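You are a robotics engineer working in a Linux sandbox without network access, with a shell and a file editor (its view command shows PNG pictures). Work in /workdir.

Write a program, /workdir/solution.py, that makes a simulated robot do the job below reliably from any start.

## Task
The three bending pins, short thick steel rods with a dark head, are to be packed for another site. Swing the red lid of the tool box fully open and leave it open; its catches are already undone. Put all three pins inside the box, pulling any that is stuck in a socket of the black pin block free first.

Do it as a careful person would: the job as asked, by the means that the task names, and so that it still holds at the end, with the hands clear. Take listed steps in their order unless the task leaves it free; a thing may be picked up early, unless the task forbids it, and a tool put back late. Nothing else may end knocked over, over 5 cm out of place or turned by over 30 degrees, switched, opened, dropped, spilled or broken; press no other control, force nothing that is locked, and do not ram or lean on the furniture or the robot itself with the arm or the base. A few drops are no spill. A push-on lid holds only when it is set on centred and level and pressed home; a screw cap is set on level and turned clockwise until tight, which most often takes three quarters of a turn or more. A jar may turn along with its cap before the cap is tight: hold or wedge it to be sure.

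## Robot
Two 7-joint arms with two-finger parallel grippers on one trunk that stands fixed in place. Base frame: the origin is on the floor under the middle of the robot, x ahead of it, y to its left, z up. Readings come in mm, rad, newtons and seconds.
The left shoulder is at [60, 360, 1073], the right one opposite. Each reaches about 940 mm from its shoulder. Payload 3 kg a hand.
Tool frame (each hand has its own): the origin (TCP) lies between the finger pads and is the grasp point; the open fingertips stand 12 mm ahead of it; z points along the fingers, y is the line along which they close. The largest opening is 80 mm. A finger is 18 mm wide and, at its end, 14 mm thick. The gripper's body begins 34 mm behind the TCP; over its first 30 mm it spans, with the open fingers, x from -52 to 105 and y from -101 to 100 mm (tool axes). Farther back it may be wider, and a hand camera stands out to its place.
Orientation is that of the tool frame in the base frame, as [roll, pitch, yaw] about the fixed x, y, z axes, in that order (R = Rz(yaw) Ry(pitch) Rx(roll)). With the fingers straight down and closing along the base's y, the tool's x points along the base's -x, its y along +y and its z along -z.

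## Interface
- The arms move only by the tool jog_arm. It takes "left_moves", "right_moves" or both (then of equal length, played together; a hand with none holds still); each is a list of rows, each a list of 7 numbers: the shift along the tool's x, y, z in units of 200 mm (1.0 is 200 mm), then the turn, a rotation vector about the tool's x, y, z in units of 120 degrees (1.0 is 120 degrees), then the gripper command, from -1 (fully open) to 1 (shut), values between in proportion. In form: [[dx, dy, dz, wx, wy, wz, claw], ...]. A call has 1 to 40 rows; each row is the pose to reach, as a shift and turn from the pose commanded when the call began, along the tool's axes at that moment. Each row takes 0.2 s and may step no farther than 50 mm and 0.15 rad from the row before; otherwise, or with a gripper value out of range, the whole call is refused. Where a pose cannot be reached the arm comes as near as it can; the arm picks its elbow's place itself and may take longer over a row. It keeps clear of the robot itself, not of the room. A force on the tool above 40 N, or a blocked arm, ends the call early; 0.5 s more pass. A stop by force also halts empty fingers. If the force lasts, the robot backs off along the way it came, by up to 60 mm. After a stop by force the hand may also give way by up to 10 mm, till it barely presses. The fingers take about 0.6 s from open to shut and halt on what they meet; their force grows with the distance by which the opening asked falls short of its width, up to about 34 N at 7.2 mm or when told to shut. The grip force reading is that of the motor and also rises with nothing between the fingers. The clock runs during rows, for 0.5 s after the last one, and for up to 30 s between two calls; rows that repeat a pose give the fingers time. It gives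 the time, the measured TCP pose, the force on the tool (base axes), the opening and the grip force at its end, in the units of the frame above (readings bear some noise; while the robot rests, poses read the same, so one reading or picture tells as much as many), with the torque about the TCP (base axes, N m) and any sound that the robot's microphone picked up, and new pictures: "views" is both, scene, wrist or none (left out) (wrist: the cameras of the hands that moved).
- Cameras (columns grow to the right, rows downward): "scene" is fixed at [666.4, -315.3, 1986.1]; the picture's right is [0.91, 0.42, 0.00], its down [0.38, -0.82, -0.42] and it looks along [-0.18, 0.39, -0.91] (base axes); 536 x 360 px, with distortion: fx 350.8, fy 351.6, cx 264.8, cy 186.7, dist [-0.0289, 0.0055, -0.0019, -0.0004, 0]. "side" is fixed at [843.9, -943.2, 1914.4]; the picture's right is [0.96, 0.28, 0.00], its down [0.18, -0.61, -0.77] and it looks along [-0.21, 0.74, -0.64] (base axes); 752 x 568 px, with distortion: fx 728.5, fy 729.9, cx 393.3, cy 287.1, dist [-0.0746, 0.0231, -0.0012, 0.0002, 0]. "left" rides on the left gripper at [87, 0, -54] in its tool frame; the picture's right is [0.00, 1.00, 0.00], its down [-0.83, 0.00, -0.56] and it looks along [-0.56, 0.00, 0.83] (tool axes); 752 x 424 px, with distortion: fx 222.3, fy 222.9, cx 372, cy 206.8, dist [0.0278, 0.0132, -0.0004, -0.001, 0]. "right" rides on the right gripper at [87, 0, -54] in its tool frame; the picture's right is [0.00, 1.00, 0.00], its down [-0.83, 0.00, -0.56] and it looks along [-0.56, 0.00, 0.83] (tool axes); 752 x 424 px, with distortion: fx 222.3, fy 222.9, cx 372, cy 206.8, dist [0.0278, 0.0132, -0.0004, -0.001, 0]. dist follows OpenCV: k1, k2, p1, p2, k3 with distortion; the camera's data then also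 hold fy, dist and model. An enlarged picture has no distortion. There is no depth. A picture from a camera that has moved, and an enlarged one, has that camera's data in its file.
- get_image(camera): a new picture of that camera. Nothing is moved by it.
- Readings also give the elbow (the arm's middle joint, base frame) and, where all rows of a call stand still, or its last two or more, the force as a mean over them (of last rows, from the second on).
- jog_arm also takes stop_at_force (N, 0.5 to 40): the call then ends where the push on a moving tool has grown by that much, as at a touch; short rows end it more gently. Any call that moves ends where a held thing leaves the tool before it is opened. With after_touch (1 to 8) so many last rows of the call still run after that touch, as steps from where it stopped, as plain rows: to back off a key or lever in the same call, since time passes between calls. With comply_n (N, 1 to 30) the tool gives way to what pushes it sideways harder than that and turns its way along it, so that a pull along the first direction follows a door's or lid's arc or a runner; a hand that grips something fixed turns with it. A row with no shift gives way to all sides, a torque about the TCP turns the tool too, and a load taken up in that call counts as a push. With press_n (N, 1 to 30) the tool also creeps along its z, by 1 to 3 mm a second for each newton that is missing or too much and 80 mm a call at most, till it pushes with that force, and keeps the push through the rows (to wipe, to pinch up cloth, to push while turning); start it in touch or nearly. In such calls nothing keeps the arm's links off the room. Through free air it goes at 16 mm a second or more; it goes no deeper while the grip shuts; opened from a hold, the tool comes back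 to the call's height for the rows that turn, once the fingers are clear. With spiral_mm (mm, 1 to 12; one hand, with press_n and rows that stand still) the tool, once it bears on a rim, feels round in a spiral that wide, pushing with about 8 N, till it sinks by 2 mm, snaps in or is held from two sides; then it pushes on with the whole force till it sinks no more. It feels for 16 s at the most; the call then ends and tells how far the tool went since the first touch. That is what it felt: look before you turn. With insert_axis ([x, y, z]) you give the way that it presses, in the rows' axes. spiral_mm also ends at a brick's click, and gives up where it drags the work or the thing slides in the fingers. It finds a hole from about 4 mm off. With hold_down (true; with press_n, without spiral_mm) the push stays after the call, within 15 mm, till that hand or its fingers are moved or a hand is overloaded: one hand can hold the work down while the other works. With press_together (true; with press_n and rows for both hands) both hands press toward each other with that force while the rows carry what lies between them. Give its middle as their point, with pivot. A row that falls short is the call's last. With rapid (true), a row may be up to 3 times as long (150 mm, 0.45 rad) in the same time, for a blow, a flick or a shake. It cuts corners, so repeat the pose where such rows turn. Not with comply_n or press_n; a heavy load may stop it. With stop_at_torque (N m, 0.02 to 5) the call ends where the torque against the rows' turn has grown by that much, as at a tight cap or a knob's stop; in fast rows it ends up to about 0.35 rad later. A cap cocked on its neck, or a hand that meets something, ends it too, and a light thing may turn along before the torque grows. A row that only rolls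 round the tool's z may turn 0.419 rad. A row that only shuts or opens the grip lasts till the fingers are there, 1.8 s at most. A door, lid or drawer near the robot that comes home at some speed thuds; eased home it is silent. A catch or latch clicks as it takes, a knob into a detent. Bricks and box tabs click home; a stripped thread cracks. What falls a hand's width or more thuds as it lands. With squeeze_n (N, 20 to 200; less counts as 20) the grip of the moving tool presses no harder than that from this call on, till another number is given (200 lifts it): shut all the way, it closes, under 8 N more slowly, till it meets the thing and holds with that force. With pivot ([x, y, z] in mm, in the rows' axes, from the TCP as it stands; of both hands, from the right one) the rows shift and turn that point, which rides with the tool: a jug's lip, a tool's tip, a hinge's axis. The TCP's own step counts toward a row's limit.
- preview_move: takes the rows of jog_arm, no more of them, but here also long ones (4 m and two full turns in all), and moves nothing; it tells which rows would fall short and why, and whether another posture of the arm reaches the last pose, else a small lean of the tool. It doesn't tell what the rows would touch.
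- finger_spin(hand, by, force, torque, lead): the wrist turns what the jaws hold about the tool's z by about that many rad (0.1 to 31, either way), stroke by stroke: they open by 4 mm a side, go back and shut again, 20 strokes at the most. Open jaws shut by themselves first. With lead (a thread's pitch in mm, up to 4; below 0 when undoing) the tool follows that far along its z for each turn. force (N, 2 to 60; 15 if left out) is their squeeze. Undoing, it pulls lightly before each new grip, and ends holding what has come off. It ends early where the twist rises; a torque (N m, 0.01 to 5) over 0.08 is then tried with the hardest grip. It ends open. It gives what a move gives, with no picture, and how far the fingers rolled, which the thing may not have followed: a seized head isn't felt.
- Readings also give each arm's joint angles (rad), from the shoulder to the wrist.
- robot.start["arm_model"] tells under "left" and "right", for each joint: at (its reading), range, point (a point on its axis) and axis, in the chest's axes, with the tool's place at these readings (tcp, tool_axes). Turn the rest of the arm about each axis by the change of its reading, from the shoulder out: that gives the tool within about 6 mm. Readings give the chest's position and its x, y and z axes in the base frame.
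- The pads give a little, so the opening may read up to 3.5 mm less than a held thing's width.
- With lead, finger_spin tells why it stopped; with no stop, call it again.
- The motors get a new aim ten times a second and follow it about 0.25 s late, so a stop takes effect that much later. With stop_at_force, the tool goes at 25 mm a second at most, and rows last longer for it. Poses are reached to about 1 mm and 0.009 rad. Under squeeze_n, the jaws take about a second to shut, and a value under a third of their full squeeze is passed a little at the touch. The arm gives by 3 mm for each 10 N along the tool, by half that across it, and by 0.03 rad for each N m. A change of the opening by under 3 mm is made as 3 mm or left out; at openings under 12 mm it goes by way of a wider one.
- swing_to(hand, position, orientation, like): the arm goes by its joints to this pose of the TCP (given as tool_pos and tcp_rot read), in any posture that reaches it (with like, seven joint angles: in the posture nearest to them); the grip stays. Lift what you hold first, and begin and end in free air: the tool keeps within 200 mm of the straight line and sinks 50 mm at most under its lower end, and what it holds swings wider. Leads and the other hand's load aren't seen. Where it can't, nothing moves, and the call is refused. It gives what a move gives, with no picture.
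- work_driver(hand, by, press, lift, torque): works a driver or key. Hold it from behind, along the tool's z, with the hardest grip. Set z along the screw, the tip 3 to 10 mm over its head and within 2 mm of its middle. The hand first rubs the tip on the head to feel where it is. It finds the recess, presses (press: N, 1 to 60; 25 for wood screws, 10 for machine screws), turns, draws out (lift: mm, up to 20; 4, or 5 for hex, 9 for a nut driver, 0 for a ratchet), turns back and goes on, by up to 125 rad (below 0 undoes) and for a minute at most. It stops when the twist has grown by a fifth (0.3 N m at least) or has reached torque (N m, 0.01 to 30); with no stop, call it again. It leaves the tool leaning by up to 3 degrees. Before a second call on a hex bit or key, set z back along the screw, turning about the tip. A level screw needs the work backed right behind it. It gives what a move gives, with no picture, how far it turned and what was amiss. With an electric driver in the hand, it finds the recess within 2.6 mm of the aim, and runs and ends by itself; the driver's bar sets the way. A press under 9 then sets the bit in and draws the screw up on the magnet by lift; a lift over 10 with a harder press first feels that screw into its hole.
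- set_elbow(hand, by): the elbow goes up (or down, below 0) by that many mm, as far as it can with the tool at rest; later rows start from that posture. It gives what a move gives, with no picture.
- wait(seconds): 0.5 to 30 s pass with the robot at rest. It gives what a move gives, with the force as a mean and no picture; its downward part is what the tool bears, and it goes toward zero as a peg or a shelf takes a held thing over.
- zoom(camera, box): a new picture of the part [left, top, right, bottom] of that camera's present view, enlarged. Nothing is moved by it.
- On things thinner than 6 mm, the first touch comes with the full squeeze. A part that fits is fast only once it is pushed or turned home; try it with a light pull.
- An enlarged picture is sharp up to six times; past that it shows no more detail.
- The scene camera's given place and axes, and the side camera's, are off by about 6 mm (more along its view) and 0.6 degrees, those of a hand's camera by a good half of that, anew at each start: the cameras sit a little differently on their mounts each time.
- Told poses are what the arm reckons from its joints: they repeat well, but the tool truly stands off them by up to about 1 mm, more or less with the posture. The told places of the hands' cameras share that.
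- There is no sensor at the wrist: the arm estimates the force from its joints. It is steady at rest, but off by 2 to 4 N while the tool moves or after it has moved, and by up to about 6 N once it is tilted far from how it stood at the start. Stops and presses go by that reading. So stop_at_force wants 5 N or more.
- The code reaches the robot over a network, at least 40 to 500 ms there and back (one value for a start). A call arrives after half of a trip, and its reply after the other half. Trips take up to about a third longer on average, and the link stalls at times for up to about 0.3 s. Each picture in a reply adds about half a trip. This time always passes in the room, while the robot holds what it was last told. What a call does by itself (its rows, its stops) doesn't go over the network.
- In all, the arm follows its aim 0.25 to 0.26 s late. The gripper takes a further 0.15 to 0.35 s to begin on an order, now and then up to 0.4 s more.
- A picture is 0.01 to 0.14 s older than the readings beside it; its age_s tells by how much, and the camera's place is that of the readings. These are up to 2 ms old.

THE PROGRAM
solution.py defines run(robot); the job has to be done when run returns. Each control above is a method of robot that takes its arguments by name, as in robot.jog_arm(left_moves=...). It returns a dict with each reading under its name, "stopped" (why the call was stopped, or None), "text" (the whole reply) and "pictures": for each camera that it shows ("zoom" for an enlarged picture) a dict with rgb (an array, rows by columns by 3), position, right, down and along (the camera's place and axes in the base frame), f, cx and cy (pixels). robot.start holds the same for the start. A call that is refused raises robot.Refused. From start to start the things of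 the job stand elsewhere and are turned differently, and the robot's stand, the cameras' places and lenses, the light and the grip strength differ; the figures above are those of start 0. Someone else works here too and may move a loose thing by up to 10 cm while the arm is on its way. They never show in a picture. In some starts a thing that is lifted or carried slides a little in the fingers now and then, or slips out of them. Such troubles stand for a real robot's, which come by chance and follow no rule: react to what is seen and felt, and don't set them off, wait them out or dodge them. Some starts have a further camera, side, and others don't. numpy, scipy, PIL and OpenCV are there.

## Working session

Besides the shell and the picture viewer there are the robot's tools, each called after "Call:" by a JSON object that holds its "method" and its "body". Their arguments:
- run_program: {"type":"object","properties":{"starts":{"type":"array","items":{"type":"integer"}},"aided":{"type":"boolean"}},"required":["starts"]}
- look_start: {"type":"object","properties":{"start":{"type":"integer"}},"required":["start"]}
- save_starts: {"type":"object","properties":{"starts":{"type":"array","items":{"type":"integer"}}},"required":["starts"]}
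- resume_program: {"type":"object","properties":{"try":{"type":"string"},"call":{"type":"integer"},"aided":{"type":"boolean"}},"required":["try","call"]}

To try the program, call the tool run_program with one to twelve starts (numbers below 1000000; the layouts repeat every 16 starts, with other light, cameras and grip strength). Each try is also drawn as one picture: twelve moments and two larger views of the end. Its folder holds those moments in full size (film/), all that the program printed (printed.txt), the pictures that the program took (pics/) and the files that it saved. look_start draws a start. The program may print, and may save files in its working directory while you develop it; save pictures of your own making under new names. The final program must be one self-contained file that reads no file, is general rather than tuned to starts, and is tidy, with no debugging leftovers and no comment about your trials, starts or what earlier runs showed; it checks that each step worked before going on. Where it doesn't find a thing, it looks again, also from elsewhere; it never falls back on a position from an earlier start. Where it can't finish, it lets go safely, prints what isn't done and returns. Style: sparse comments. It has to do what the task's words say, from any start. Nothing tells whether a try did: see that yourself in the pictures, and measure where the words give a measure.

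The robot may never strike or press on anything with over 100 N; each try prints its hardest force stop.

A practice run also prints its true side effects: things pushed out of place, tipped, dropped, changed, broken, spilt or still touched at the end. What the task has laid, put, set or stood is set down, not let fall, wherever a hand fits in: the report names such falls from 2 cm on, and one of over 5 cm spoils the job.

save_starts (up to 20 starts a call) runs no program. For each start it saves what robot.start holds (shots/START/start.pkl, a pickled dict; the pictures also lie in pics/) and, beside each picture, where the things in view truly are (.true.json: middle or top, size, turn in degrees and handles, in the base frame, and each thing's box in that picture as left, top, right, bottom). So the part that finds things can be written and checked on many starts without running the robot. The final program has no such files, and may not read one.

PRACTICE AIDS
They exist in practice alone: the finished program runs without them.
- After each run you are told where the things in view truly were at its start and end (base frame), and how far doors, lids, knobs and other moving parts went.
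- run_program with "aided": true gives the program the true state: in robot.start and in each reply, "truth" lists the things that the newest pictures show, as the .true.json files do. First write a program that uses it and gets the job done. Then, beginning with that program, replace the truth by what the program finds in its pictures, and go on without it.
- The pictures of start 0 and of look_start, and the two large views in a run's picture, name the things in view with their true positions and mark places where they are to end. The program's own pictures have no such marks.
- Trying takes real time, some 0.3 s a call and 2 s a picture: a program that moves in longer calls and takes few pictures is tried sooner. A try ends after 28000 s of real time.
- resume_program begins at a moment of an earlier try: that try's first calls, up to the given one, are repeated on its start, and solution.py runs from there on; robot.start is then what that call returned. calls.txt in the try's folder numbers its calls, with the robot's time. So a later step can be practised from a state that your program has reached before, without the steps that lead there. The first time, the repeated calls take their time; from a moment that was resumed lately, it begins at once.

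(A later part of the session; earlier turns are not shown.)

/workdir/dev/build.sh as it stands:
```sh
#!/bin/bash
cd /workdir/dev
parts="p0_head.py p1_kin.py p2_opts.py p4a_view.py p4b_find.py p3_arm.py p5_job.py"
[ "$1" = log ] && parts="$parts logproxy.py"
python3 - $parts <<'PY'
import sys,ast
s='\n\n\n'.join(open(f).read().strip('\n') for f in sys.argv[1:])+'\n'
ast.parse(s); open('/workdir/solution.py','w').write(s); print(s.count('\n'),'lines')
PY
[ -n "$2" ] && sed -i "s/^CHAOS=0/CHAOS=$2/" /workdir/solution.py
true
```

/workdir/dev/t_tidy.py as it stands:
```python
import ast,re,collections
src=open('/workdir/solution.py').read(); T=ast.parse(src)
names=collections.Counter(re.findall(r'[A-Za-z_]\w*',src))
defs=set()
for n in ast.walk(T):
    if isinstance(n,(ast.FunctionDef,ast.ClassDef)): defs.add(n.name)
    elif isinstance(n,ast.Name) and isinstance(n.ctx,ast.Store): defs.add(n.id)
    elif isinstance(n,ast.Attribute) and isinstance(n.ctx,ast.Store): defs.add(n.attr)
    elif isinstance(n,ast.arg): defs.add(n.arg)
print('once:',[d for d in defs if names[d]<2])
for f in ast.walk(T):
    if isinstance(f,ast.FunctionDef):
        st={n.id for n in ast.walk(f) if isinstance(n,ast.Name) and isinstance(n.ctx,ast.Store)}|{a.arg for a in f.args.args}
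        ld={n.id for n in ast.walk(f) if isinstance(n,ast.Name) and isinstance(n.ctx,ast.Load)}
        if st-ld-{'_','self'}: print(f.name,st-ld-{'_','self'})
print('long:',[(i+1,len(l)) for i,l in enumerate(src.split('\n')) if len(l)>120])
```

```bash
cd /workdir/dev && cat p1_kin.py p2_opts.py logproxy.py; ./build.sh log
```

```text
class Chain:
    """Kinematics of one arm, for many postures at once, and its shape as spheres."""

    def __init__(self, start, side):
        model = start["arm_model"][side]
        chest = np.array(start["chest axes"]).T
        place = np.array(start["chest position"])
        self.mirror = 1 if side == "right" else -1
        self.rest = np.array(model["at"])
        self.low, self.high = np.array(model["range"]).T
        self.point = np.array(model["point"]) @ chest.T + place
        self.axis = unit(model["axis"]) @ chest.T
        self.tcp = chest @ model["tcp"] + place
        self.tool = Rotation.from_matrix(chest @ np.array(model["tool_axes"]).T).as_matrix()
        self.cross = np.array([np.cross(np.eye(3), a) for a in self.axis])
        self.arm_spheres = self._arm_spheres()

    def _arm_spheres(self):
        shoulder, _, upper, elbow, wrist = self.point[:5]
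        forearm = self.axis[4] * np.sign(self.axis[4] @ (elbow - wrist))
        inner = self.axis[5] * self.mirror
        spheres = [(2, shoulder + (upper - shoulder) * t, 62) for t in (0.3, 0.55, 0.8)]
        spheres += [(3, elbow + self.axis[3] * s, 62) for s in (-50, 0, 50)]
        spheres += [(4, wrist + forearm * t, 58) for t in (0, 160, 210, 260, 310)]
        spheres += [(4, wrist + forearm * t + inner * s, r)
                    for t, s, r in ((0, 50, 55), (0, 88, 45), (50, 90, 42), (100, 85, 42), (150, 55, 48))]
        spheres += [(5, self.tcp - self.tool[:, 2] * t, r) for t, r in ((165, 46), (205, 52), (245, 46))]
        return [np.array(column) for column in zip(*spheres)]

    def hand_spheres(self, opening, load=()):
        """Rows of x, y, z, radius in the tool frame; the fingers and the load come last."""
        body = [(0, y, -54, 21) for y in np.linspace(-81, 81, 10)]
        body += [(0, y, -84, 25) for y in np.linspace(-77, 77, 7)]
        body += [(0, 0, -120, 45), (-34, 0, -56, 20), (-34, 0, -86, 20), (93, 0, -62, 21), (62, 0, -82, 12)]
        body += [(t, -t * self.mirror, -120, r) for t, r in ((30, 34), (55, 28))]
        ends = [(0, s * (opening / 2 + y), z, r)
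                for s in (-1, 1) for y, z, r in ((6, 3, 9), (9, -10, 10), (14, -24, 12))]
        return np.array(body + ends + list(load), float), len(body)

    def links(self, postures):
        angle = (postures - self.rest)[..., None, None]
        R = np.eye(3) + np.sin(angle) * self.cross + (1 - np.cos(angle)) * (self.cross @ self.cross)
        t = self.point - (R @ self.point[:, :, None])[..., 0]
        for i in range(1, 7):
            t[:, i] = t[:, i - 1] + (R[:, i - 1] @ t[:, i, :, None])[..., 0]
            R[:, i] = R[:, i - 1] @ R[:, i]
        return R, t

    def forward(self, postures):
        R, t = self.links(np.atleast_2d(postures))
        return R[:, 6] @ self.tcp + t[:, 6], R[:, 6] @ self.tool

    def solve(self, postures, place, frame, rounds):
        """Least-motion steps toward the poses; gives the postures and whether they got there."""
        for _ in range(rounds):
            R, t = self.links(postures)
            tcp = R[:, 6] @ self.tcp + t[:, 6]
            D = frame @ (R[:, 6] @ self.tool).transpose(0, 2, 1)
            spin = (D[:, [2, 0, 1], [1, 2, 0]] - D[:, [1, 2, 0], [2, 0, 1]]) / 2
            angle = np.arctan2(np.linalg.norm(spin, axis=1), (np.trace(D, axis1=1, axis2=2) - 1) / 2)
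            error = np.hstack([(place - tcp) / 300, unit(spin + 1e-12) * angle[:, None]])
            axis = (R @ self.axis[:, :, None])[..., 0]
            lever = tcp[:, None] - (R @ self.point[:, :, None])[..., 0] - t
            J = np.concatenate([np.cross(axis, lever) / 300, axis], 2)
            step = (J @ np.linalg.solve(J.transpose(0, 2, 1) @ J + 1e-3 * np.eye(6), error[..., None]))[..., 0]
            step /= np.maximum(1, np.abs(step).max(1, keepdims=True) / 0.5)
            postures = np.clip(postures + step, self.low, self.high)
        return postures, np.linalg.norm(error, axis=1) < 4e-3

    def seeds(self, place, frame, rng):
        """Varied elbow-up postures that point the arm and the hand roughly the right way."""
        n = len(place)
        offset = place - self.point[0]
        bearing = np.arctan2(offset[:, 1], offset[:, 0]) * self.mirror
        swivel = rng.uniform(-1.5, 1.5, n)
        postures = np.column_stack([bearing - 0.8 * swivel, rng.uniform(0.1, 0.8, n), swivel, rng.uniform(1.1, 2, n),
                                    -0.5 * swivel, rng.uniform(1, 1.8, n), np.zeros(n)])
        side = np.einsum("nij,ni->nj", self.forward(postures)[1], frame[:, :, 0])
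        middle = (self.low[6] + self.high[6]) / 2 + rng.uniform(-0.7, 0.7, n)
        twist = np.arctan2(side[:, 1], side[:, 0]) * self.mirror
        postures[:, 6] = (twist - middle + np.pi) % (2 * np.pi) - np.pi + middle
        return np.clip(postures, self.low, self.high)

    def joint_room(self, postures):
        room = np.minimum(postures - self.low, self.high - postures).min(1)
        return np.minimum(room, postures[:, 3] - 0.55)  # the arm is straight near 0.47

    def spheres(self, postures, hand):
        R, t = self.links(postures)
        link, centre, radius = self.arm_spheres
        arm = (R[:, link] @ centre[:, :, None])[..., 0] + t[:, link]
        tool = (hand[:, :3] @ self.tool.T + self.tcp) @ R[:, 6].transpose(0, 2, 1) + t[:, 6, None]
        return np.concatenate([arm, tool], 1), np.concatenate([radius + 12, hand[:, 3]])


@dataclass
class Room:
    """What one arm has to keep clear of. The fingers and their load may come down to the bench."""
    bench: float
    solids: list
    other_arm: tuple
    worktop: object

    def gap_at(self, points):
        return min(distance_to(points, self.solids).min(), self.worktop.clearance(points).min())

    def clearance(self, chain, postures, hand, with_fingers=True):
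        shape, n_body = hand
        centres, radii = chain.spheres(postures, shape if with_fingers else shape[:n_body])
        gaps = distance_to(centres, self.solids) - radii
        n = len(chain.arm_spheres[0]) + n_body
        over = centres[:, :n, 2] - self.bench - FLOOR
        if self.worktop:
            over = np.minimum(over, self.worktop.clearance(centres[:, :n]))
        gaps[:, :n] = np.minimum(gaps[:, :n], over - radii[:n])
        others, other_radii = self.other_arm
        square = (centres ** 2).sum(-1)[..., None] - 2 * centres @ others.T + (others ** 2).sum(-1)
        apart = (np.sqrt(np.maximum(square, 0)) - other_radii).min(-1) - radii - 20
        return np.minimum(gaps, apart).min(1)


@dataclass
class Plan:
    score: float
    gap: float
    poses: list
    postures: np.ndarray
    note: object


def best_plans(chain, options, rooms, hand, rng, now, with_fingers=True, tries=12, keep=8):
    """Ranks options (cost, poses, note), each followed from several first postures."""
    steps = len(options[0][1])
    rooms = rooms if isinstance(rooms, list) else [rooms] * steps
    places = np.array([[p for p, _ in poses] for _, poses, _ in options])
    frames = np.array([[R for _, R in poses] for _, poses, _ in options])
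    which = np.repeat(np.arange(len(options)), tries)
    postures = chain.seeds(places[which, 0], frames[which, 0], rng)
    postures[::tries] = now
    path = np.zeros((len(which), 0, 7))
    gap = np.full(len(which), WANTED_GAP)
    slack = np.full(len(which), 0.3)
    for k in range(steps):
        postures, reached = chain.solve(postures, places[which, k], frames[which, k], 5 if k else 18)
        slack = np.minimum(slack, chain.joint_room(postures))
        good = reached & (slack > 0.08)
        if good.any():
            gap[good] = np.minimum(gap[good], rooms[k].clearance(chain, postures[good], hand, with_fingers))
        good &= gap > 1
        path = np.concatenate([path, postures[:, None]], 1)[good]
        which, postures, gap, slack = which[good], postures[good], gap[good], slack[good]
        if not good.any():
            return []
    cost = np.array([option[0] for option in options])[which]
    elbow = chain.spheres(path[:, 0], hand[0])[0][:, 4, 2] - chain.point[0, 2]
    score = (25 * np.sqrt(gap / WANTED_GAP) + 30 * slack - cost - np.abs(path[:, 0] - now).sum(1) * 0.6
             - np.abs(path[:, :, 2]).max(1) * 2 - np.maximum(0, 170 - elbow) * 0.1)
    return [Plan(score[i], gap[i], options[which[i]][1], path[i], options[which[i]][2])
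            for i in np.argsort(-score)[:keep]]


def best_score(plans):
    return plans[0].score if plans else -np.inf


def best_choice(choices):
    """What follows the score in the highest-scoring tuple, or None."""
    return max(choices, key=lambda choice: choice[0])[1:] if choices else None
TAB_GRIP = TAB + [3.0, 0, 0]
STEEP = 20 * DEG
PAD_CORNER = np.array([4.0, 0.0, 7.0])
NECK, HEAD = 28.0, 9.0
APPROACH_OPENING, RELEASE_OPENING = 42.0, 30.0
PIN_SPACING = 46.0
PITCHES, YAWS = (0, 15, -12, 30), range(0, 360, 30)


@dataclass
class Grip:
    """A pin in the pads, depth beyond the TCP: its end on the camera's side lies reach away and dips by slope."""
    slope: float
    reach: float
    depth: float = 0.0
    head_first: bool = False

    def load(self):
        way = np.array([np.cos(self.slope), 0, np.sin(self.slope)])
        return [(*(way * (self.reach - t) + Z * self.depth), 12) for t in np.linspace(10, PIN_LENGTH - 10, 6)]

    def fits(self, opening):
        width = 2 * (HEAD_RADIUS + 1 if self.reach > PIN_LENGTH - HEAD_LENGTH else SHAFT_RADIUS)
        return width - 4 < opening < width + 1.5

    def laid(self, spot, yaw):
        way = heading(yaw)
        end = spot + way * self.reach + Z * LYING_HEIGHT
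        return Pin(end, -way) if self.head_first else Pin(end - way * PIN_LENGTH, way)


LEVEL_GRIP = Grip(0.0, 64.0)


def is_pin_wide(opening):
    return 14 < opening < 29


def backed_off(pose, distance):
    return pose[0] - pose[1][:, 2] * distance, pose[1]


def raised(pose, height):
    return pose[0] + Z * height, pose[1]


def tip_drop(frame, opening):
    """How far under the TCP the lowest corner of the fingertips is."""
    return np.abs(frame[2]) @ [9, opening / 2 + 14, FINGERTIP]


def lid_swing(box, first_lean, last_lean, side, steps):
    """The pads pinch the tab's two ends with their leading corner, and the tab swivels between them."""
    poses = []
    for t in np.linspace(box.lid / LID_OPEN, 1, steps):
        lean = first_lean + (last_lean - first_lean) * t
        frame = hand_frame(box.yaw + (np.pi if side > 0 else 0), lean * side)
        grip = replace(box, lid=t * LID_OPEN).on_lid(TAB_GRIP)
        poses.append((grip - frame @ (PAD_CORNER * [side, 1, 1]), frame))
    return poses


def lid_options(box):
    """The steep ways to the tab are for a box that faces away, at the end of the arm's reach."""
    options = []
    for side, leans in ((1, (9, 15, 22, 30, 40)), (-1, (32, 40, 48))):
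        for first, last in product(leans, (60, 45, 30, 15, 0, -15)):
            note, steep = (first * DEG, last * DEG, side), first * DEG < STEEP
            swing = lid_swing(box, *note, 9)
            poses = [backed_off(swing[0], 60 if steep else 90)] + swing + [backed_off(swing[-1], 40)]
            options.append((abs(first - 30) * 0.1 + abs(last - 5) * 0.1 + (side < 0) * 3 + steep * 8, poses, note))
    return options


def wall_options(box, shift):
    """Poses that take the front wall by its rim and slide the box: above, grip, shifted, above."""
    options = []
    for y in (0, -40, 40):
        for side in (1, -1):
            for pitch in (0, 15, -15, 30):
                frame = hand_frame(box.yaw + side * np.pi / 2, pitch * DEG)
                grip = box.on_body([BOX_HALF[0] - WALL / 2, y, RIM - 12]), frame
                end = grip[0] + shift, frame
                options.append((abs(y) * 0.1 + abs(pitch) * 0.1, [raised(grip, 60), grip, end, raised(end, 60)], None))
    return options


def standing_options(pin):
    options = []
    for yaw in np.arange(0, 360, 15) * DEG:
        for length, lean in ((NECK, 15), (NECK, 25), (NECK, 35), (NECK, 45), (HEAD, 20), (HEAD, 35)):
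            grip = pin.at(length), hand_frame(yaw, -lean * DEG)
            poses = [backed_off(grip, 80), backed_off(grip, 40), grip, raised(grip, 30), raised(grip, 55)]
            options.append((abs(lean - 25) * 0.15 + (length == HEAD) * 9, poses,
                            Grip((90 - lean) * DEG, PIN_LENGTH - length)))
    return options


def lying_option(pin, head_first, pitch, roll, reach):
    frame = hand_frame(pin.yaw + np.pi * head_first, pitch * DEG, roll * DEG)
    height = tip_drop(frame, APPROACH_OPENING) + 2 - LYING_HEIGHT
    grip = pin.at(reach if head_first else PIN_LENGTH - reach) + Z * height, frame
    poses = [raised(grip, 110), raised(grip, 45), grip, raised(grip, 20), raised(grip, 50)]
    cost = abs(pitch) * 0.15 + abs(roll) * 0.7 + ((reach - 64) / 9) ** 2
    return cost, poses, Grip(pitch * DEG, reach, height, head_first)


def pick_options(pin):
    """Poses: above, close above, grip, half lifted, lifted."""
    if pin.upright:
        return standing_options(pin)
    ways = product((False, True), PITCHES, (0, -8, 8), (64, 76, 55, 90, 30))
    return [lying_option(pin, *way) for way in ways]


def nudge_options(pin):
    """The shut fingertips push a lying pin along its axis. Poses: above, behind its end, pushed, above."""
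    options = []
    for way, length, yaw, pitch in product((pin.way, -pin.way), (60, 100, 140, 170), YAWS, PITCHES):
        frame = hand_frame(pin.yaw + yaw * DEG, pitch * DEG)
        start = pin.middle - way * (PIN_LENGTH / 2 + 32) + Z * (tip_drop(frame, 0) - 2), frame
        end = start[0] + way * (length + 16), frame
        options.append((abs(pitch) * 0.15 + abs(yaw % 180 - 90) * 0.2, [raised(start, 60), start, end, raised(end, 60)],
                        pin.moved(way * length, np.zeros(3))))
    return options


def lay_poses(spot, yaw, roll, grip, height):
    """Lowers a held pin from over height till it lies level with the TCP over spot.

    A sloping pin is set down on its end and swivels in the pads as the hand sinks.
    """
    first = np.clip(grip.slope, 0, 48 * DEG)
    poses = []
    for t in np.linspace(1, 0, 5):
        dip, frame = first * t, hand_frame(yaw, max(grip.slope - first, 0) * t, roll)
        rise = max(grip.reach * np.sin(dip) + (SHAFT_RADIUS + grip.depth) * np.cos(dip),
                   tip_drop(frame, RELEASE_OPENING) + 2.5 + 25 * t)
        poses.append((spot + heading(yaw) * grip.reach * (1 - np.cos(dip)) * 0.5 + Z * rise, frame))
    return [raised(poses[0], height + 35), raised(poses[0], height / 2 + 10)] + poses


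def gap_between(a, b):
    along = np.linspace(0, PIN_LENGTH, 12)[:, None]
    return np.linalg.norm(a.at(along)[:, None, :2] - b.at(along)[None, :, :2], axis=2).min()


def crowding(pin, others):
    return sum(max(0, PIN_SPACING - gap_between(pin, other)) for other in others)


def box_options(box, grip, taken, shoulder):
    """Places across the box, filled from the end nearest to the arm."""
    near = np.sign(box.local(shoulder)[1])
    options = []
    for y, way, (skew, roll) in product(np.linspace(-84, 84, 22), (1, -1),
                                        ((0, 0), (0, -10), (0, 10), (-20, 0), (20, 0))):
        yaw = box.yaw + (way < 0) * np.pi + skew * DEG
        spot = box.on_body([-27 * way, y, FLOOR])
        laid = grip.laid(spot, yaw)
        if max(abs(box.local(laid.at(end))[0]) for end in (0, PIN_LENGTH)) < BOX_HALF[0] - WALL - 10:
            cost = (84 - y * near) * 0.06 + abs(roll) * 0.5 + abs(skew) * 0.3 + 3 * crowding(laid, taken)
            options.append((cost, lay_poses(spot, yaw, roll * DEG, grip, RIM), laid))
    return options


def bench_option(cost, middle, yaw, grip):
    spot = middle - heading(yaw) * (grip.reach - PIN_LENGTH / 2)
    return cost, lay_poses(spot, yaw, 0, grip, 50), grip.laid(spot, yaw)


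def look_options(target, yaws, distance, elevations=(67, 55, 78)):
    """Hand poses whose camera has the target well clear of the fingers. yaws: (cost, yaw)."""
    options = []
    for cost, yaw in yaws:
        for rank, elevation in enumerate(np.array(elevations) * DEG):
            for scale in (1.0, 0.85, 1.15):
                frame = hand_frame(yaw, elevation - 67 * DEG)
                camera = target + distance * scale * (heading(yaw) * np.cos(elevation) + Z * np.sin(elevation))
                options.append((cost + 2 * rank + 15 * abs(scale - 1), [(camera - frame @ CAMERA, frame)], None))
    return options




import pickle as _pk, time as _time, traceback as _tb, sys as _sys
class _Log:
    def __init__(s,robot):
        if len(robot.start.get('pictures') or {})<3:
            print('resumed',[k for k in robot.start if 'arm' in k or 'chest' in k])
            robot.start['pictures']={c:robot.get_image(camera=c)['pictures'][c] for c in('left','right')}
        s._r=robot; s.start=robot.start; s.Refused=robot.Refused; s.log=[('start','',{},s._strip(robot.start),0)]; s.t0=_time.process_time()
        s.drops=0; s.rnd=np.random.default_rng(int(robot.start['pictures']['left']['rgb'].sum()))
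    def _strip(s,rep):
        d={k:v for k,v in rep.items() if k!='pictures'}
        d['pictures']={n:{k:v for k,v in p.items() if k!='rgb'} for n,p in (rep.get('pictures') or {}).items()}
        return d
    def __getattr__(s,name):
        f=getattr(s._r,name)
        def g(**kw):
            st=[x.name for x in _tb.extract_stack()[:-1]]; st=st[max([0]+[i for i,n in enumerate(st) if n=='run']):]
            t=_time.process_time()-s.t0
            try: rep=f(**kw)
            except s.Refused as e:
                s.log.append((name,'/'.join(st[1:]),kw,{'refused':str(e)},t)); s.t0=_time.process_time(); raise
            s.log.append((name,'/'.join(st[1:]),kw,s._strip(rep),t)); s.t0=_time.process_time()
            if CHAOS and name=='swing_to' and 14<rep[kw['hand']+'_opening']<29 and 'lay' in st and s.drops<CHAOS and s.rnd.random()<0.22:
                s.drops+=1; h=kw['hand']; print('chaos drop at',np.round(rep[h+'_tool_pos']))
                s.jog_arm(**{h+'_moves':[[0]*6+[0.1]]*4}); return s.jog_arm(**{h+'_moves':[[0]*6+[1]]*6})
            return rep
        return g
NOTES=[]
CHAOS=0
_run=run
def run(robot):
    r=_Log(robot)
    try: _run(r)
    except Exception: print(_tb.format_exc()[-1500:])
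    finally:
        _pk.dump({'log':r.log,'notes':NOTES},open('log.pkl','wb'))
1694 lines
```

Call:
{"method": "run_program", "body": {"starts": [1185,1201], "aided": true}}

```text
start 1185: the program ran to its end; ended at 275 s after 113 calls; force stops 0; side effects: none; picture: runs/028_start1185/film.png
truly, at the start (base frame, mm): tool box lid middle [472.0, 111.0, 1067.0], turned to -0.0 degrees (shut 0.0, open 105.0); bending pin middle [698.0, -180.0, 965.0], turned 0.0 degrees; tool box middle [473.0, 111.0, 963.0], turned -91.0 degrees; bending pin middle [698.0, -80.0, 965.0], turned 0.0 degrees; bending pin middle [520.0, -267.0, 910.0], turned 0.0 degrees; left tool box catch middle [344.0, 226.0, 986.0], turned to 90.0 degrees (shut 0.0, open 90.0)
truly, at the end (base frame, mm): tool box lid middle [652.0, 108.0, 1118.0], turned to 105.0 degrees (shut 0.0, open 105.0); bending pin middle [471.0, 81.0, 915.0], turned 89.0 degrees; tool box middle [474.0, 113.0, 963.0], turned -91.0 degrees; bending pin middle [451.0, 131.0, 914.0], turned -90.0 degrees; bending pin middle [449.0, 36.0, 914.0], turned 89.0 degrees; vice jaw middle [358.0, 510.0, 970.0], slid to -0.0 (shut 0.0, open 80.0); vice screw bar middle [283.0, 510.0, 946.0], turned to -0.0 degrees (shut 0.0, open 200.0)
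truly, parts that move: tool box lid turns from 0 (shut) to 105 (open) degrees: -0 at the start, -0 to 105 on the way, 105 at the end; left tool box catch turns from 0 (shut) to 90 (open) degrees: 90 at the start, 90 to 90 on the way, 90 at the end; right tool box catch turns from 0 (shut) to 90 (open) degrees: 90 at the start, 90 to 90 on the way, 90 at the end; vice jaw slides from 0 (shut) to 80 (open) mm: -0 at the start, -0 to -0 on the way, -0 at the end; vice screw bar turns from 0 (shut) to 200 (open) degrees: -0 at the start, -0 to -0 on the way, -0 at the end; parts scale tare button slides from 0 (shut) to 2 (open) mm: -0 at the start, -0 to -0 on the way, -0 at the end; anti-spatter spray bottle trigger turns from 0 (shut) to 20 (open) degrees: -0 at the start, -0 to -0 on the way, -0 at the end
Done: the lid is open and the pins are in the box

start 1201: the program ran to its end; ended at 363 s after 138 calls; force stops 0; side effects: none; picture: runs/028_start1201/film.png
truly, at the start (base frame, mm): tool box lid middle [472.0, 111.0, 1067.0], turned to -0.0 degrees (shut 0.0, open 105.0); bending pin middle [698.0, -180.0, 965.0], turned 0.0 degrees; tool box middle [473.0, 111.0, 963.0], turned -91.0 degrees; bending pin middle [698.0, -80.0, 965.0], turned 0.0 degrees; bending pin middle [520.0, -267.0, 910.0], turned 0.0 degrees; right tool box catch middle [339.0, 2.0, 986.0], turned to 90.0 degrees (shut 0.0, open 90.0)
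truly, at the end (base frame, mm): tool box lid middle [652.0, 108.0, 1118.0], turned to 105.0 degrees (shut 0.0, open 105.0); bending pin middle [479.0, 88.0, 915.0], turned 88.0 degrees; tool box middle [474.0, 113.0, 963.0], turned -92.0 degrees; bending pin middle [458.0, 35.0, 915.0], turned 90.0 degrees; bending pin middle [496.0, 188.0, 914.0], turned 88.0 degrees; vice jaw middle [358.0, 510.0, 970.0], slid to -0.0 (shut 0.0, open 80.0); vice screw bar middle [283.0, 510.0, 946.0], turned to -0.0 degrees (shut 0.0, open 200.0)
truly, parts that move: tool box lid turns from 0 (shut) to 105 (open) degrees: -0 at the start, -0 to 105 on the way, 105 at the end; right tool box catch turns from 0 (shut) to 90 (open) degrees: 90 at the start, 90 to 90 on the way, 90 at the end; left tool box catch turns from 0 (shut) to 90 (open) degrees: 90 at the start, 90 to 90 on the way, 90 at the end; vice jaw slides from 0 (shut) to 80 (open) mm: -0 at the start, -0 to -0 on the way, -0 at the end; vice screw bar turns from 0 (shut) to 200 (open) degrees: -0 at the start, -0 to -0 on the way, -0 at the end; anti-spatter spray bottle trigger turns from 0 (shut) to 20 (open) degrees: -0 at the start, -0 to -0 on the way, -0 at the end
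Trouble: the pin slipped out of the fingers
Done: the lid is open and the pins are in the box
```

```bash
cd /workdir/dev && cat events.py; python3 events.py '028_*' | cut -c1-260
```

```text
import pickle,sys,numpy as np,glob
np.set_printoptions(precision=0,suppress=True,linewidth=200)
for d in sys.argv[1:]:
  for d in sorted(glob.glob('/workdir/runs/'+d)):
    L=pickle.load(open(d+'/log.pkl','rb'))['log']; print(d.split('/')[-1],'cpu',int(sum(x[4] for x in L)),'max',int(max(x[4] for x in L)))
    prev=L[0][3]; pins=None; line=''
    for i,(name,st,kw,rep,cpu) in enumerate(L):
        h=kw.get('hand') or kw.get('camera') or ('left' if 'left_moves' in kw else 'right')
        tag='/'.join(x for x in st.split('/') if x not in('do','jog','swing','g','view','attempt','next_step'))
        if 'refused' in rep: print('  ',i,tag,'REFUSED',rep['refused'][:150]); continue
        if h+'_opening' in rep:
            lost=14<prev[h+'_opening']<29 and rep[h+'_opening']<10
            if lost or rep.get('stopped'): print('  ',i,h[0],tag,'LOST' if lost else '',np.array(prev[h+'_tool_pos']),'->',np.array(rep[h+'_tool_pos']),np.array(rep[h+'_ft_force']),str(rep.get('stopped'))[:70])
            if name=='swing_to':
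                dq=np.abs(np.array(kw['like'])-rep[h+'_joint angles']).max()
                if dq>0.4: print('  ',i,h[0],tag,'dq',round(dq,2))
            snd=[x for x in rep.get('text','').split('\n') if 'heard' in x.lower() or 'sound' in x.lower() or 'thud' in x]
            if snd: print('  ',i,h[0],tag,snd)
            prev=rep
        if name=='get_image' and 'truth' in rep and ('aim_at' not in st):
            P=sorted(tuple(int(v) for v in o['centre']) for o in rep['truth'] if o['name']=='bending pin')
            if len(P)==3 and P!=pins: print('  ',i,h[0],tag.split('/')[0],P); pins=P
028_start1185 cpu 51 max 13
   4 l take_stock [(520, -267, 910), (698, -180, 965), (698, -80, 965)]
   26 r lay [(520, -267, 910), (607, -272, 911), (698, -180, 965)]
   62 r lay [(449, 35, 1099), (607, -272, 911), (698, -180, 965)]
   66 r lay [(449, 36, 914), (607, -272, 911), (698, -180, 965)]
   80 r lay [(449, 36, 914), (477, 83, 1111), (607, -272, 911)]
   84 r lay [(449, 36, 914), (471, 81, 915), (607, -272, 911)]
   99 r lay [(449, 36, 914), (451, 131, 1099), (471, 81, 915)]
   103 r lay [(449, 36, 914), (451, 131, 914), (471, 81, 915)]
028_start1201 cpu 59 max 14
   4 l take_stock [(520, -267, 910), (698, -180, 965), (698, -80, 965)]
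   26 r lay [(520, -267, 910), (612, -266, 911), (698, -180, 965)]
   63 r lay [(455, 36, 1099), (520, -267, 910), (698, -180, 965)]
   67 r lay [(458, 35, 915), (520, -267, 910), (698, -180, 965)]
   77 r fetch_pin/pick/pull_free LOST [ 520. -261.  914.] -> [ 520. -261.  940.] [ 1. -0. -0.] stopped in row 6 (right hand): the held thing left the tool; the comma
   84 l take_stock [(458, 35, 915), (521, -267, 911), (698, -180, 965)]
   105 r lay [(458, 35, 915), (484, 85, 1109), (521, -267, 911)]
   109 r lay [(458, 35, 915), (479, 88, 915), (521, -267, 911)]
   129 l lay [(458, 35, 915), (479, 88, 915), (496, 189, 1098)]
   133 l lay [(458, 35, 915), (479, 88, 915), (496, 188, 914)]
```

View /workdir/runs/028_start1201/film.png

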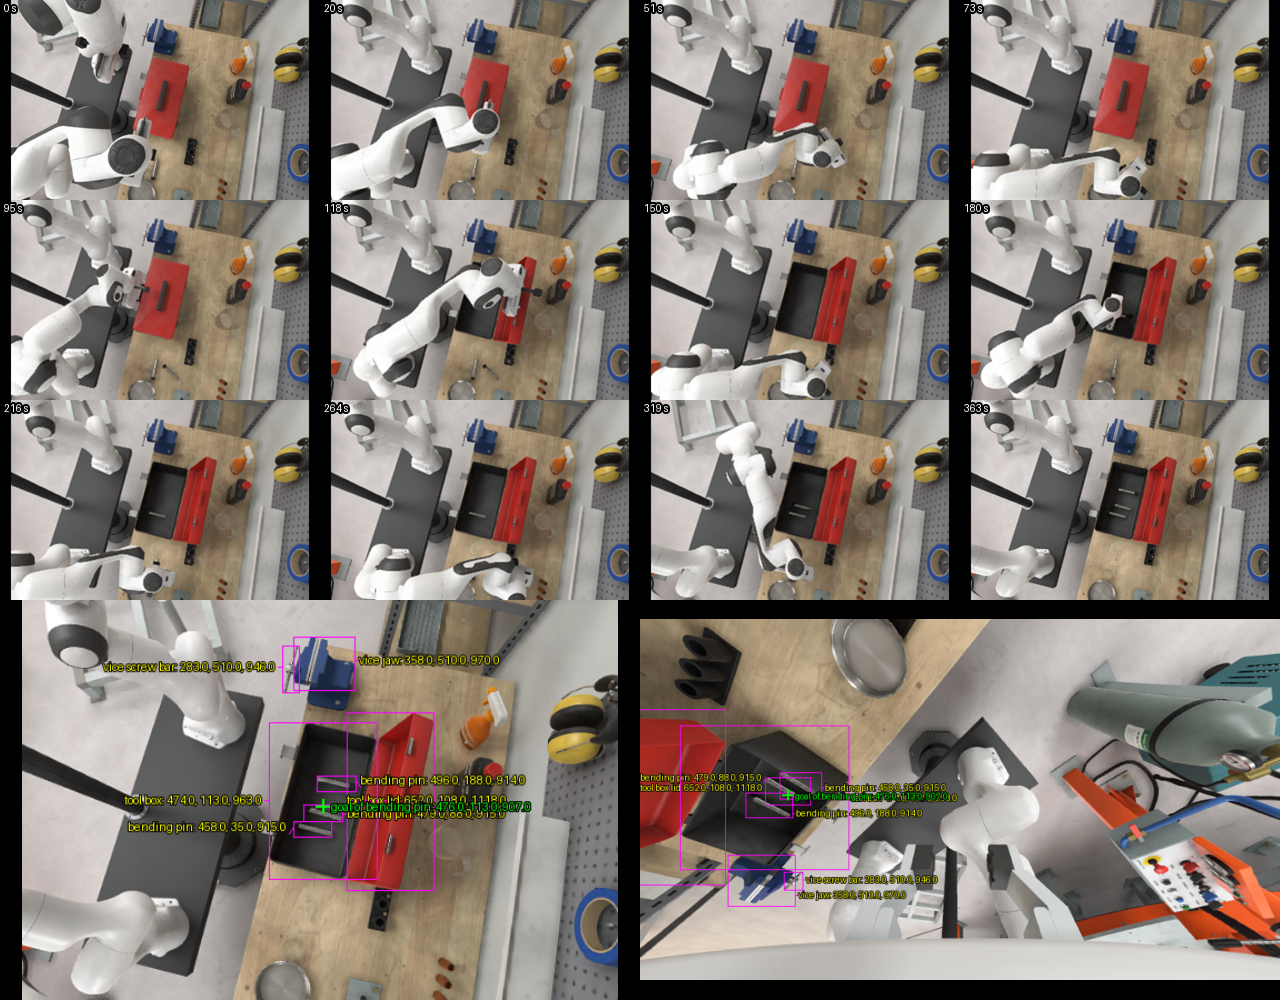

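```bash
cd /workdir/dev && ./build.sh log && sed -i 's/((1, (9, 15, 22, 30, 40)), (-1, (32, 40, 48)))/((1, (9, 15)),)/' ../solution.py && grep -n "for side, leans" ../solution.py
```

```text
1694 lines
463:    for side, leans in ((1, (9, 15)),):
```

Call:
{"method": "run_program", "body": {"starts": [1170,1173,1180,1183], "aided": true}}

```text
start 1170: the program ran to its end; ended at 227 s after 94 calls; force stops 0; side effects: none; picture: runs/029_start1170/film.png
truly, at the start (base frame, mm): tool box lid middle [511.0, 193.0, 1067.0], turned to -0.0 degrees (shut 0.0, open 105.0); bending pin middle [698.0, -180.0, 965.0], turned 0.0 degrees; tool box middle [513.0, 193.0, 963.0], turned -110.0 degrees; bending pin middle [698.0, -80.0, 965.0], turned 0.0 degrees; bending pin middle [520.0, -267.0, 910.0], turned 0.0 degrees
truly, at the end (base frame, mm): tool box lid middle [680.0, 130.0, 1118.0], turned to 105.0 degrees (shut 0.0, open 105.0); bending pin middle [506.0, 168.0, 915.0], turned 69.0 degrees; tool box middle [513.0, 192.0, 963.0], turned -110.0 degrees; bending pin middle [524.0, 212.0, 915.0], turned 69.0 degrees; bending pin middle [470.0, 127.0, 914.0], turned 70.0 degrees; vice jaw middle [358.0, 510.0, 970.0], slid to -0.0 (shut 0.0, open 80.0); vice screw bar middle [283.0, 510.0, 946.0], turned to -0.0 degrees (shut 0.0, open 200.0); left tool box catch middle [428.0, 343.0, 986.0], turned to 90.0 degrees (shut 0.0, open 90.0)
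truly, parts that move: tool box lid turns from 0 (shut) to 105 (open) degrees: -0 at the start, -0 to 105 on the way, 105 at the end; left tool box catch turns from 0 (shut) to 90 (open) degrees: 90 at the start, 90 to 90 on the way, 90 at the end; right tool box catch turns from 0 (shut) to 90 (open) degrees: 90 at the start, 90 to 90 on the way, 90 at the end; vice jaw slides from 0 (shut) to 80 (open) mm: -0 at the start, -0 to -0 on the way, -0 at the end; vice screw bar turns from 0 (shut) to 200 (open) degrees: -0 at the start, -0 to -0 on the way, -0 at the end; anti-spatter spray bottle trigger turns from 0 (shut) to 20 (open) degrees: -0 at the start, -0 to -0 on the way, -0 at the end
Done: the lid is open and the pins are in the box

start 1173: the program ran to its end; ended at 217 s after 94 calls; force stops 0; side effects: none; picture: runs/029_start1173/film.png
truly, at the start (base frame, mm): tool box lid middle [560.0, 232.0, 1067.0], turned to -0.0 degrees (shut 0.0, open 105.0); bending pin middle [748.0, -230.0, 965.0], turned 0.0 degrees; tool box middle [559.0, 234.0, 963.0], turned 15.0 degrees; bending pin middle [748.0, -130.0, 965.0], turned 0.0 degrees; bending pin middle [570.0, -317.0, 910.0], turned 0.0 degrees; left tool box catch middle [485.0, 77.0, 986.0], turned to 90.0 degrees (shut 0.0, open 90.0)
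truly, at the end (base frame, mm): tool box lid middle [511.0, 405.0, 1118.0], turned to 105.0 degrees (shut 0.0, open 105.0); bending pin middle [475.0, 213.0, 915.0], turned -142.0 degrees; tool box middle [558.0, 234.0, 963.0], turned 15.0 degrees; bending pin middle [527.0, 225.0, 915.0], turned 35.0 degrees; bending pin middle [600.0, 230.0, 915.0], turned 16.0 degrees; vice jaw middle [408.0, 460.0, 970.0], slid to -0.0 (shut 0.0, open 80.0)
truly, parts that move: tool box lid turns from 0 (shut) to 105 (open) degrees: -0 at the start, -0 to 105 on the way, 105 at the end; left tool box catch turns from 0 (shut) to 90 (open) degrees: 90 at the start, 90 to 90 on the way, 90 at the end; right tool box catch turns from 0 (shut) to 90 (open) degrees: 90 at the start, 90 to 90 on the way, 90 at the end; vice jaw slides from 0 (shut) to 80 (open) mm: -0 at the start, -0 to -0 on the way, -0 at the end; anti-spatter spray bottle trigger turns from 0 (shut) to 20 (open) degrees: -0 at the start, -0 to -0 on the way, -0 at the end; vice screw bar turns from 0 (shut) to 200 (open) degrees: -0 at the start, -0 to -0 on the way, -0 at the end
Done: the lid is open and the pins are in the box

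start 1180: the program ran to its end; ended at 245 s after 94 calls; force stops 0; side effects: none; picture: runs/029_start1180/film.png
truly, at the start (base frame, mm): tool box lid middle [628.0, 306.0, 1067.0], turned to -0.0 degrees (shut 0.0, open 105.0); bending pin middle [748.0, -180.0, 965.0], turned 0.0 degrees; tool box middle [629.0, 306.0, 963.0], turned -100.0 degrees; bending pin middle [748.0, -80.0, 965.0], turned 0.0 degrees; bending pin middle [570.0, -267.0, 910.0], turned 0.0 degrees; right tool box catch middle [481.0, 218.0, 986.0], turned to 90.0 degrees (shut 0.0, open 90.0)
truly, at the end (base frame, mm): tool box lid middle [805.0, 276.0, 1118.0], turned to 105.0 degrees (shut 0.0, open 105.0); bending pin middle [625.0, 279.0, 915.0], turned 80.0 degrees; tool box middle [630.0, 306.0, 963.0], turned -100.0 degrees; bending pin middle [620.0, 229.0, 915.0], turned -101.0 degrees; bending pin middle [650.0, 319.0, 914.0], turned 81.0 degrees; vice jaw middle [408.0, 510.0, 970.0], slid to -0.0 (shut 0.0, open 80.0); vice screw bar middle [333.0, 510.0, 946.0], turned to -0.0 degrees (shut 0.0, open 200.0)
truly, parts that move: tool box lid turns from 0 (shut) to 105 (open) degrees: -0 at the start, -0 to 105 on the way, 105 at the end; right tool box catch turns from 0 (shut) to 90 (open) degrees: 90 at the start, 90 to 90 on the way, 90 at the end; left tool box catch turns from 0 (shut) to 90 (open) degrees: 90 at the start, 90 to 90 on the way, 90 at the end; anti-spatter spray bottle trigger turns from 0 (shut) to 20 (open) degrees: -0 at the start, -0 to -0 on the way, -0 at the end; vice jaw slides from 0 (shut) to 80 (open) mm: -0 at the start, -0 to -0 on the way, -0 at the end; vice screw bar turns from 0 (shut) to 200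 (open) degrees: -0 at the start, -0 to -0 on the way, -0 at the end
Done: the lid is open and the pins are in the box

start 1183: the program ran to its end; ended at 235 s after 96 calls; force stops 0; side effects: none; picture: runs/029_start1183/film.png
truly, at the start (base frame, mm): tool box lid middle [519.0, 95.0, 1067.0], turned to -0.0 degrees (shut 0.0, open 105.0); bending pin middle [748.0, -230.0, 965.0], turned 0.0 degrees; tool box middle [520.0, 95.0, 963.0], turned -95.0 degrees; bending pin middle [748.0, -130.0, 965.0], turned 0.0 degrees; bending pin middle [570.0, -317.0, 910.0], turned 0.0 degrees; left tool box catch middle [399.0, 218.0, 986.0], turned to 90.0 degrees (shut 0.0, open 90.0)
truly, at the end (base frame, mm): tool box lid middle [697.0, 80.0, 1118.0], turned to 105.0 degrees (shut 0.0, open 105.0); bending pin middle [519.0, 17.0, 915.0], turned 86.0 degrees; tool box middle [520.0, 96.0, 963.0], turned -95.0 degrees; bending pin middle [529.0, 121.0, 914.0], turned 84.0 degrees; bending pin middle [503.0, 75.0, 914.0], turned 84.0 degrees; vice jaw middle [408.0, 460.0, 970.0], slid to -0.0 (shut 0.0, open 80.0); vice screw bar middle [333.0, 460.0, 946.0], turned to -0.0 degrees (shut 0.0, open 200.0)
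truly, parts that move: tool box lid turns from 0 (shut) to 105 (open) degrees: -0 at the start, -0 to 105 on the way, 105 at the end; left tool box catch turns from 0 (shut) to 90 (open) degrees: 90 at the start, 90 to 90 on the way, 90 at the end; right tool box catch turns from 0 (shut) to 90 (open) degrees: 90 at the start, 90 to 90 on the way, 90 at the end; vice jaw slides from 0 (shut) to 80 (open) mm: -0 at the start, -0 to -0 on the way, -0 at the end; vice screw bar turns from 0 (shut) to 200 (open) degrees: -0 at the start, -0 to -0 on the way, -0 at the end; left workbench drawer slides from 0 (shut) to 415 (open) mm: 0 at the start, 0 to 0 on the way, 0 at the end; anti-spatter spray bottle trigger turns from 0 (shut) to 20 (open) degrees: -0 at the start, -0 to -0 on the way, -0 at the end
Done: the lid is open and the pins are in the box
```

```bash
cd /workdir/dev && ./build.sh final && python3 t_tidy.py && grep -n "for side, leans" ../solution.py && grep -n -i "pickle\|truth\|open(" ../solution.py; cp ../solution.py final_030.py
```

```text
1657 lines
once: ['run']
long: []
463:    for side, leans in ((1, (9, 15, 22, 30, 40)), (-1, (32, 40, 48))):
```

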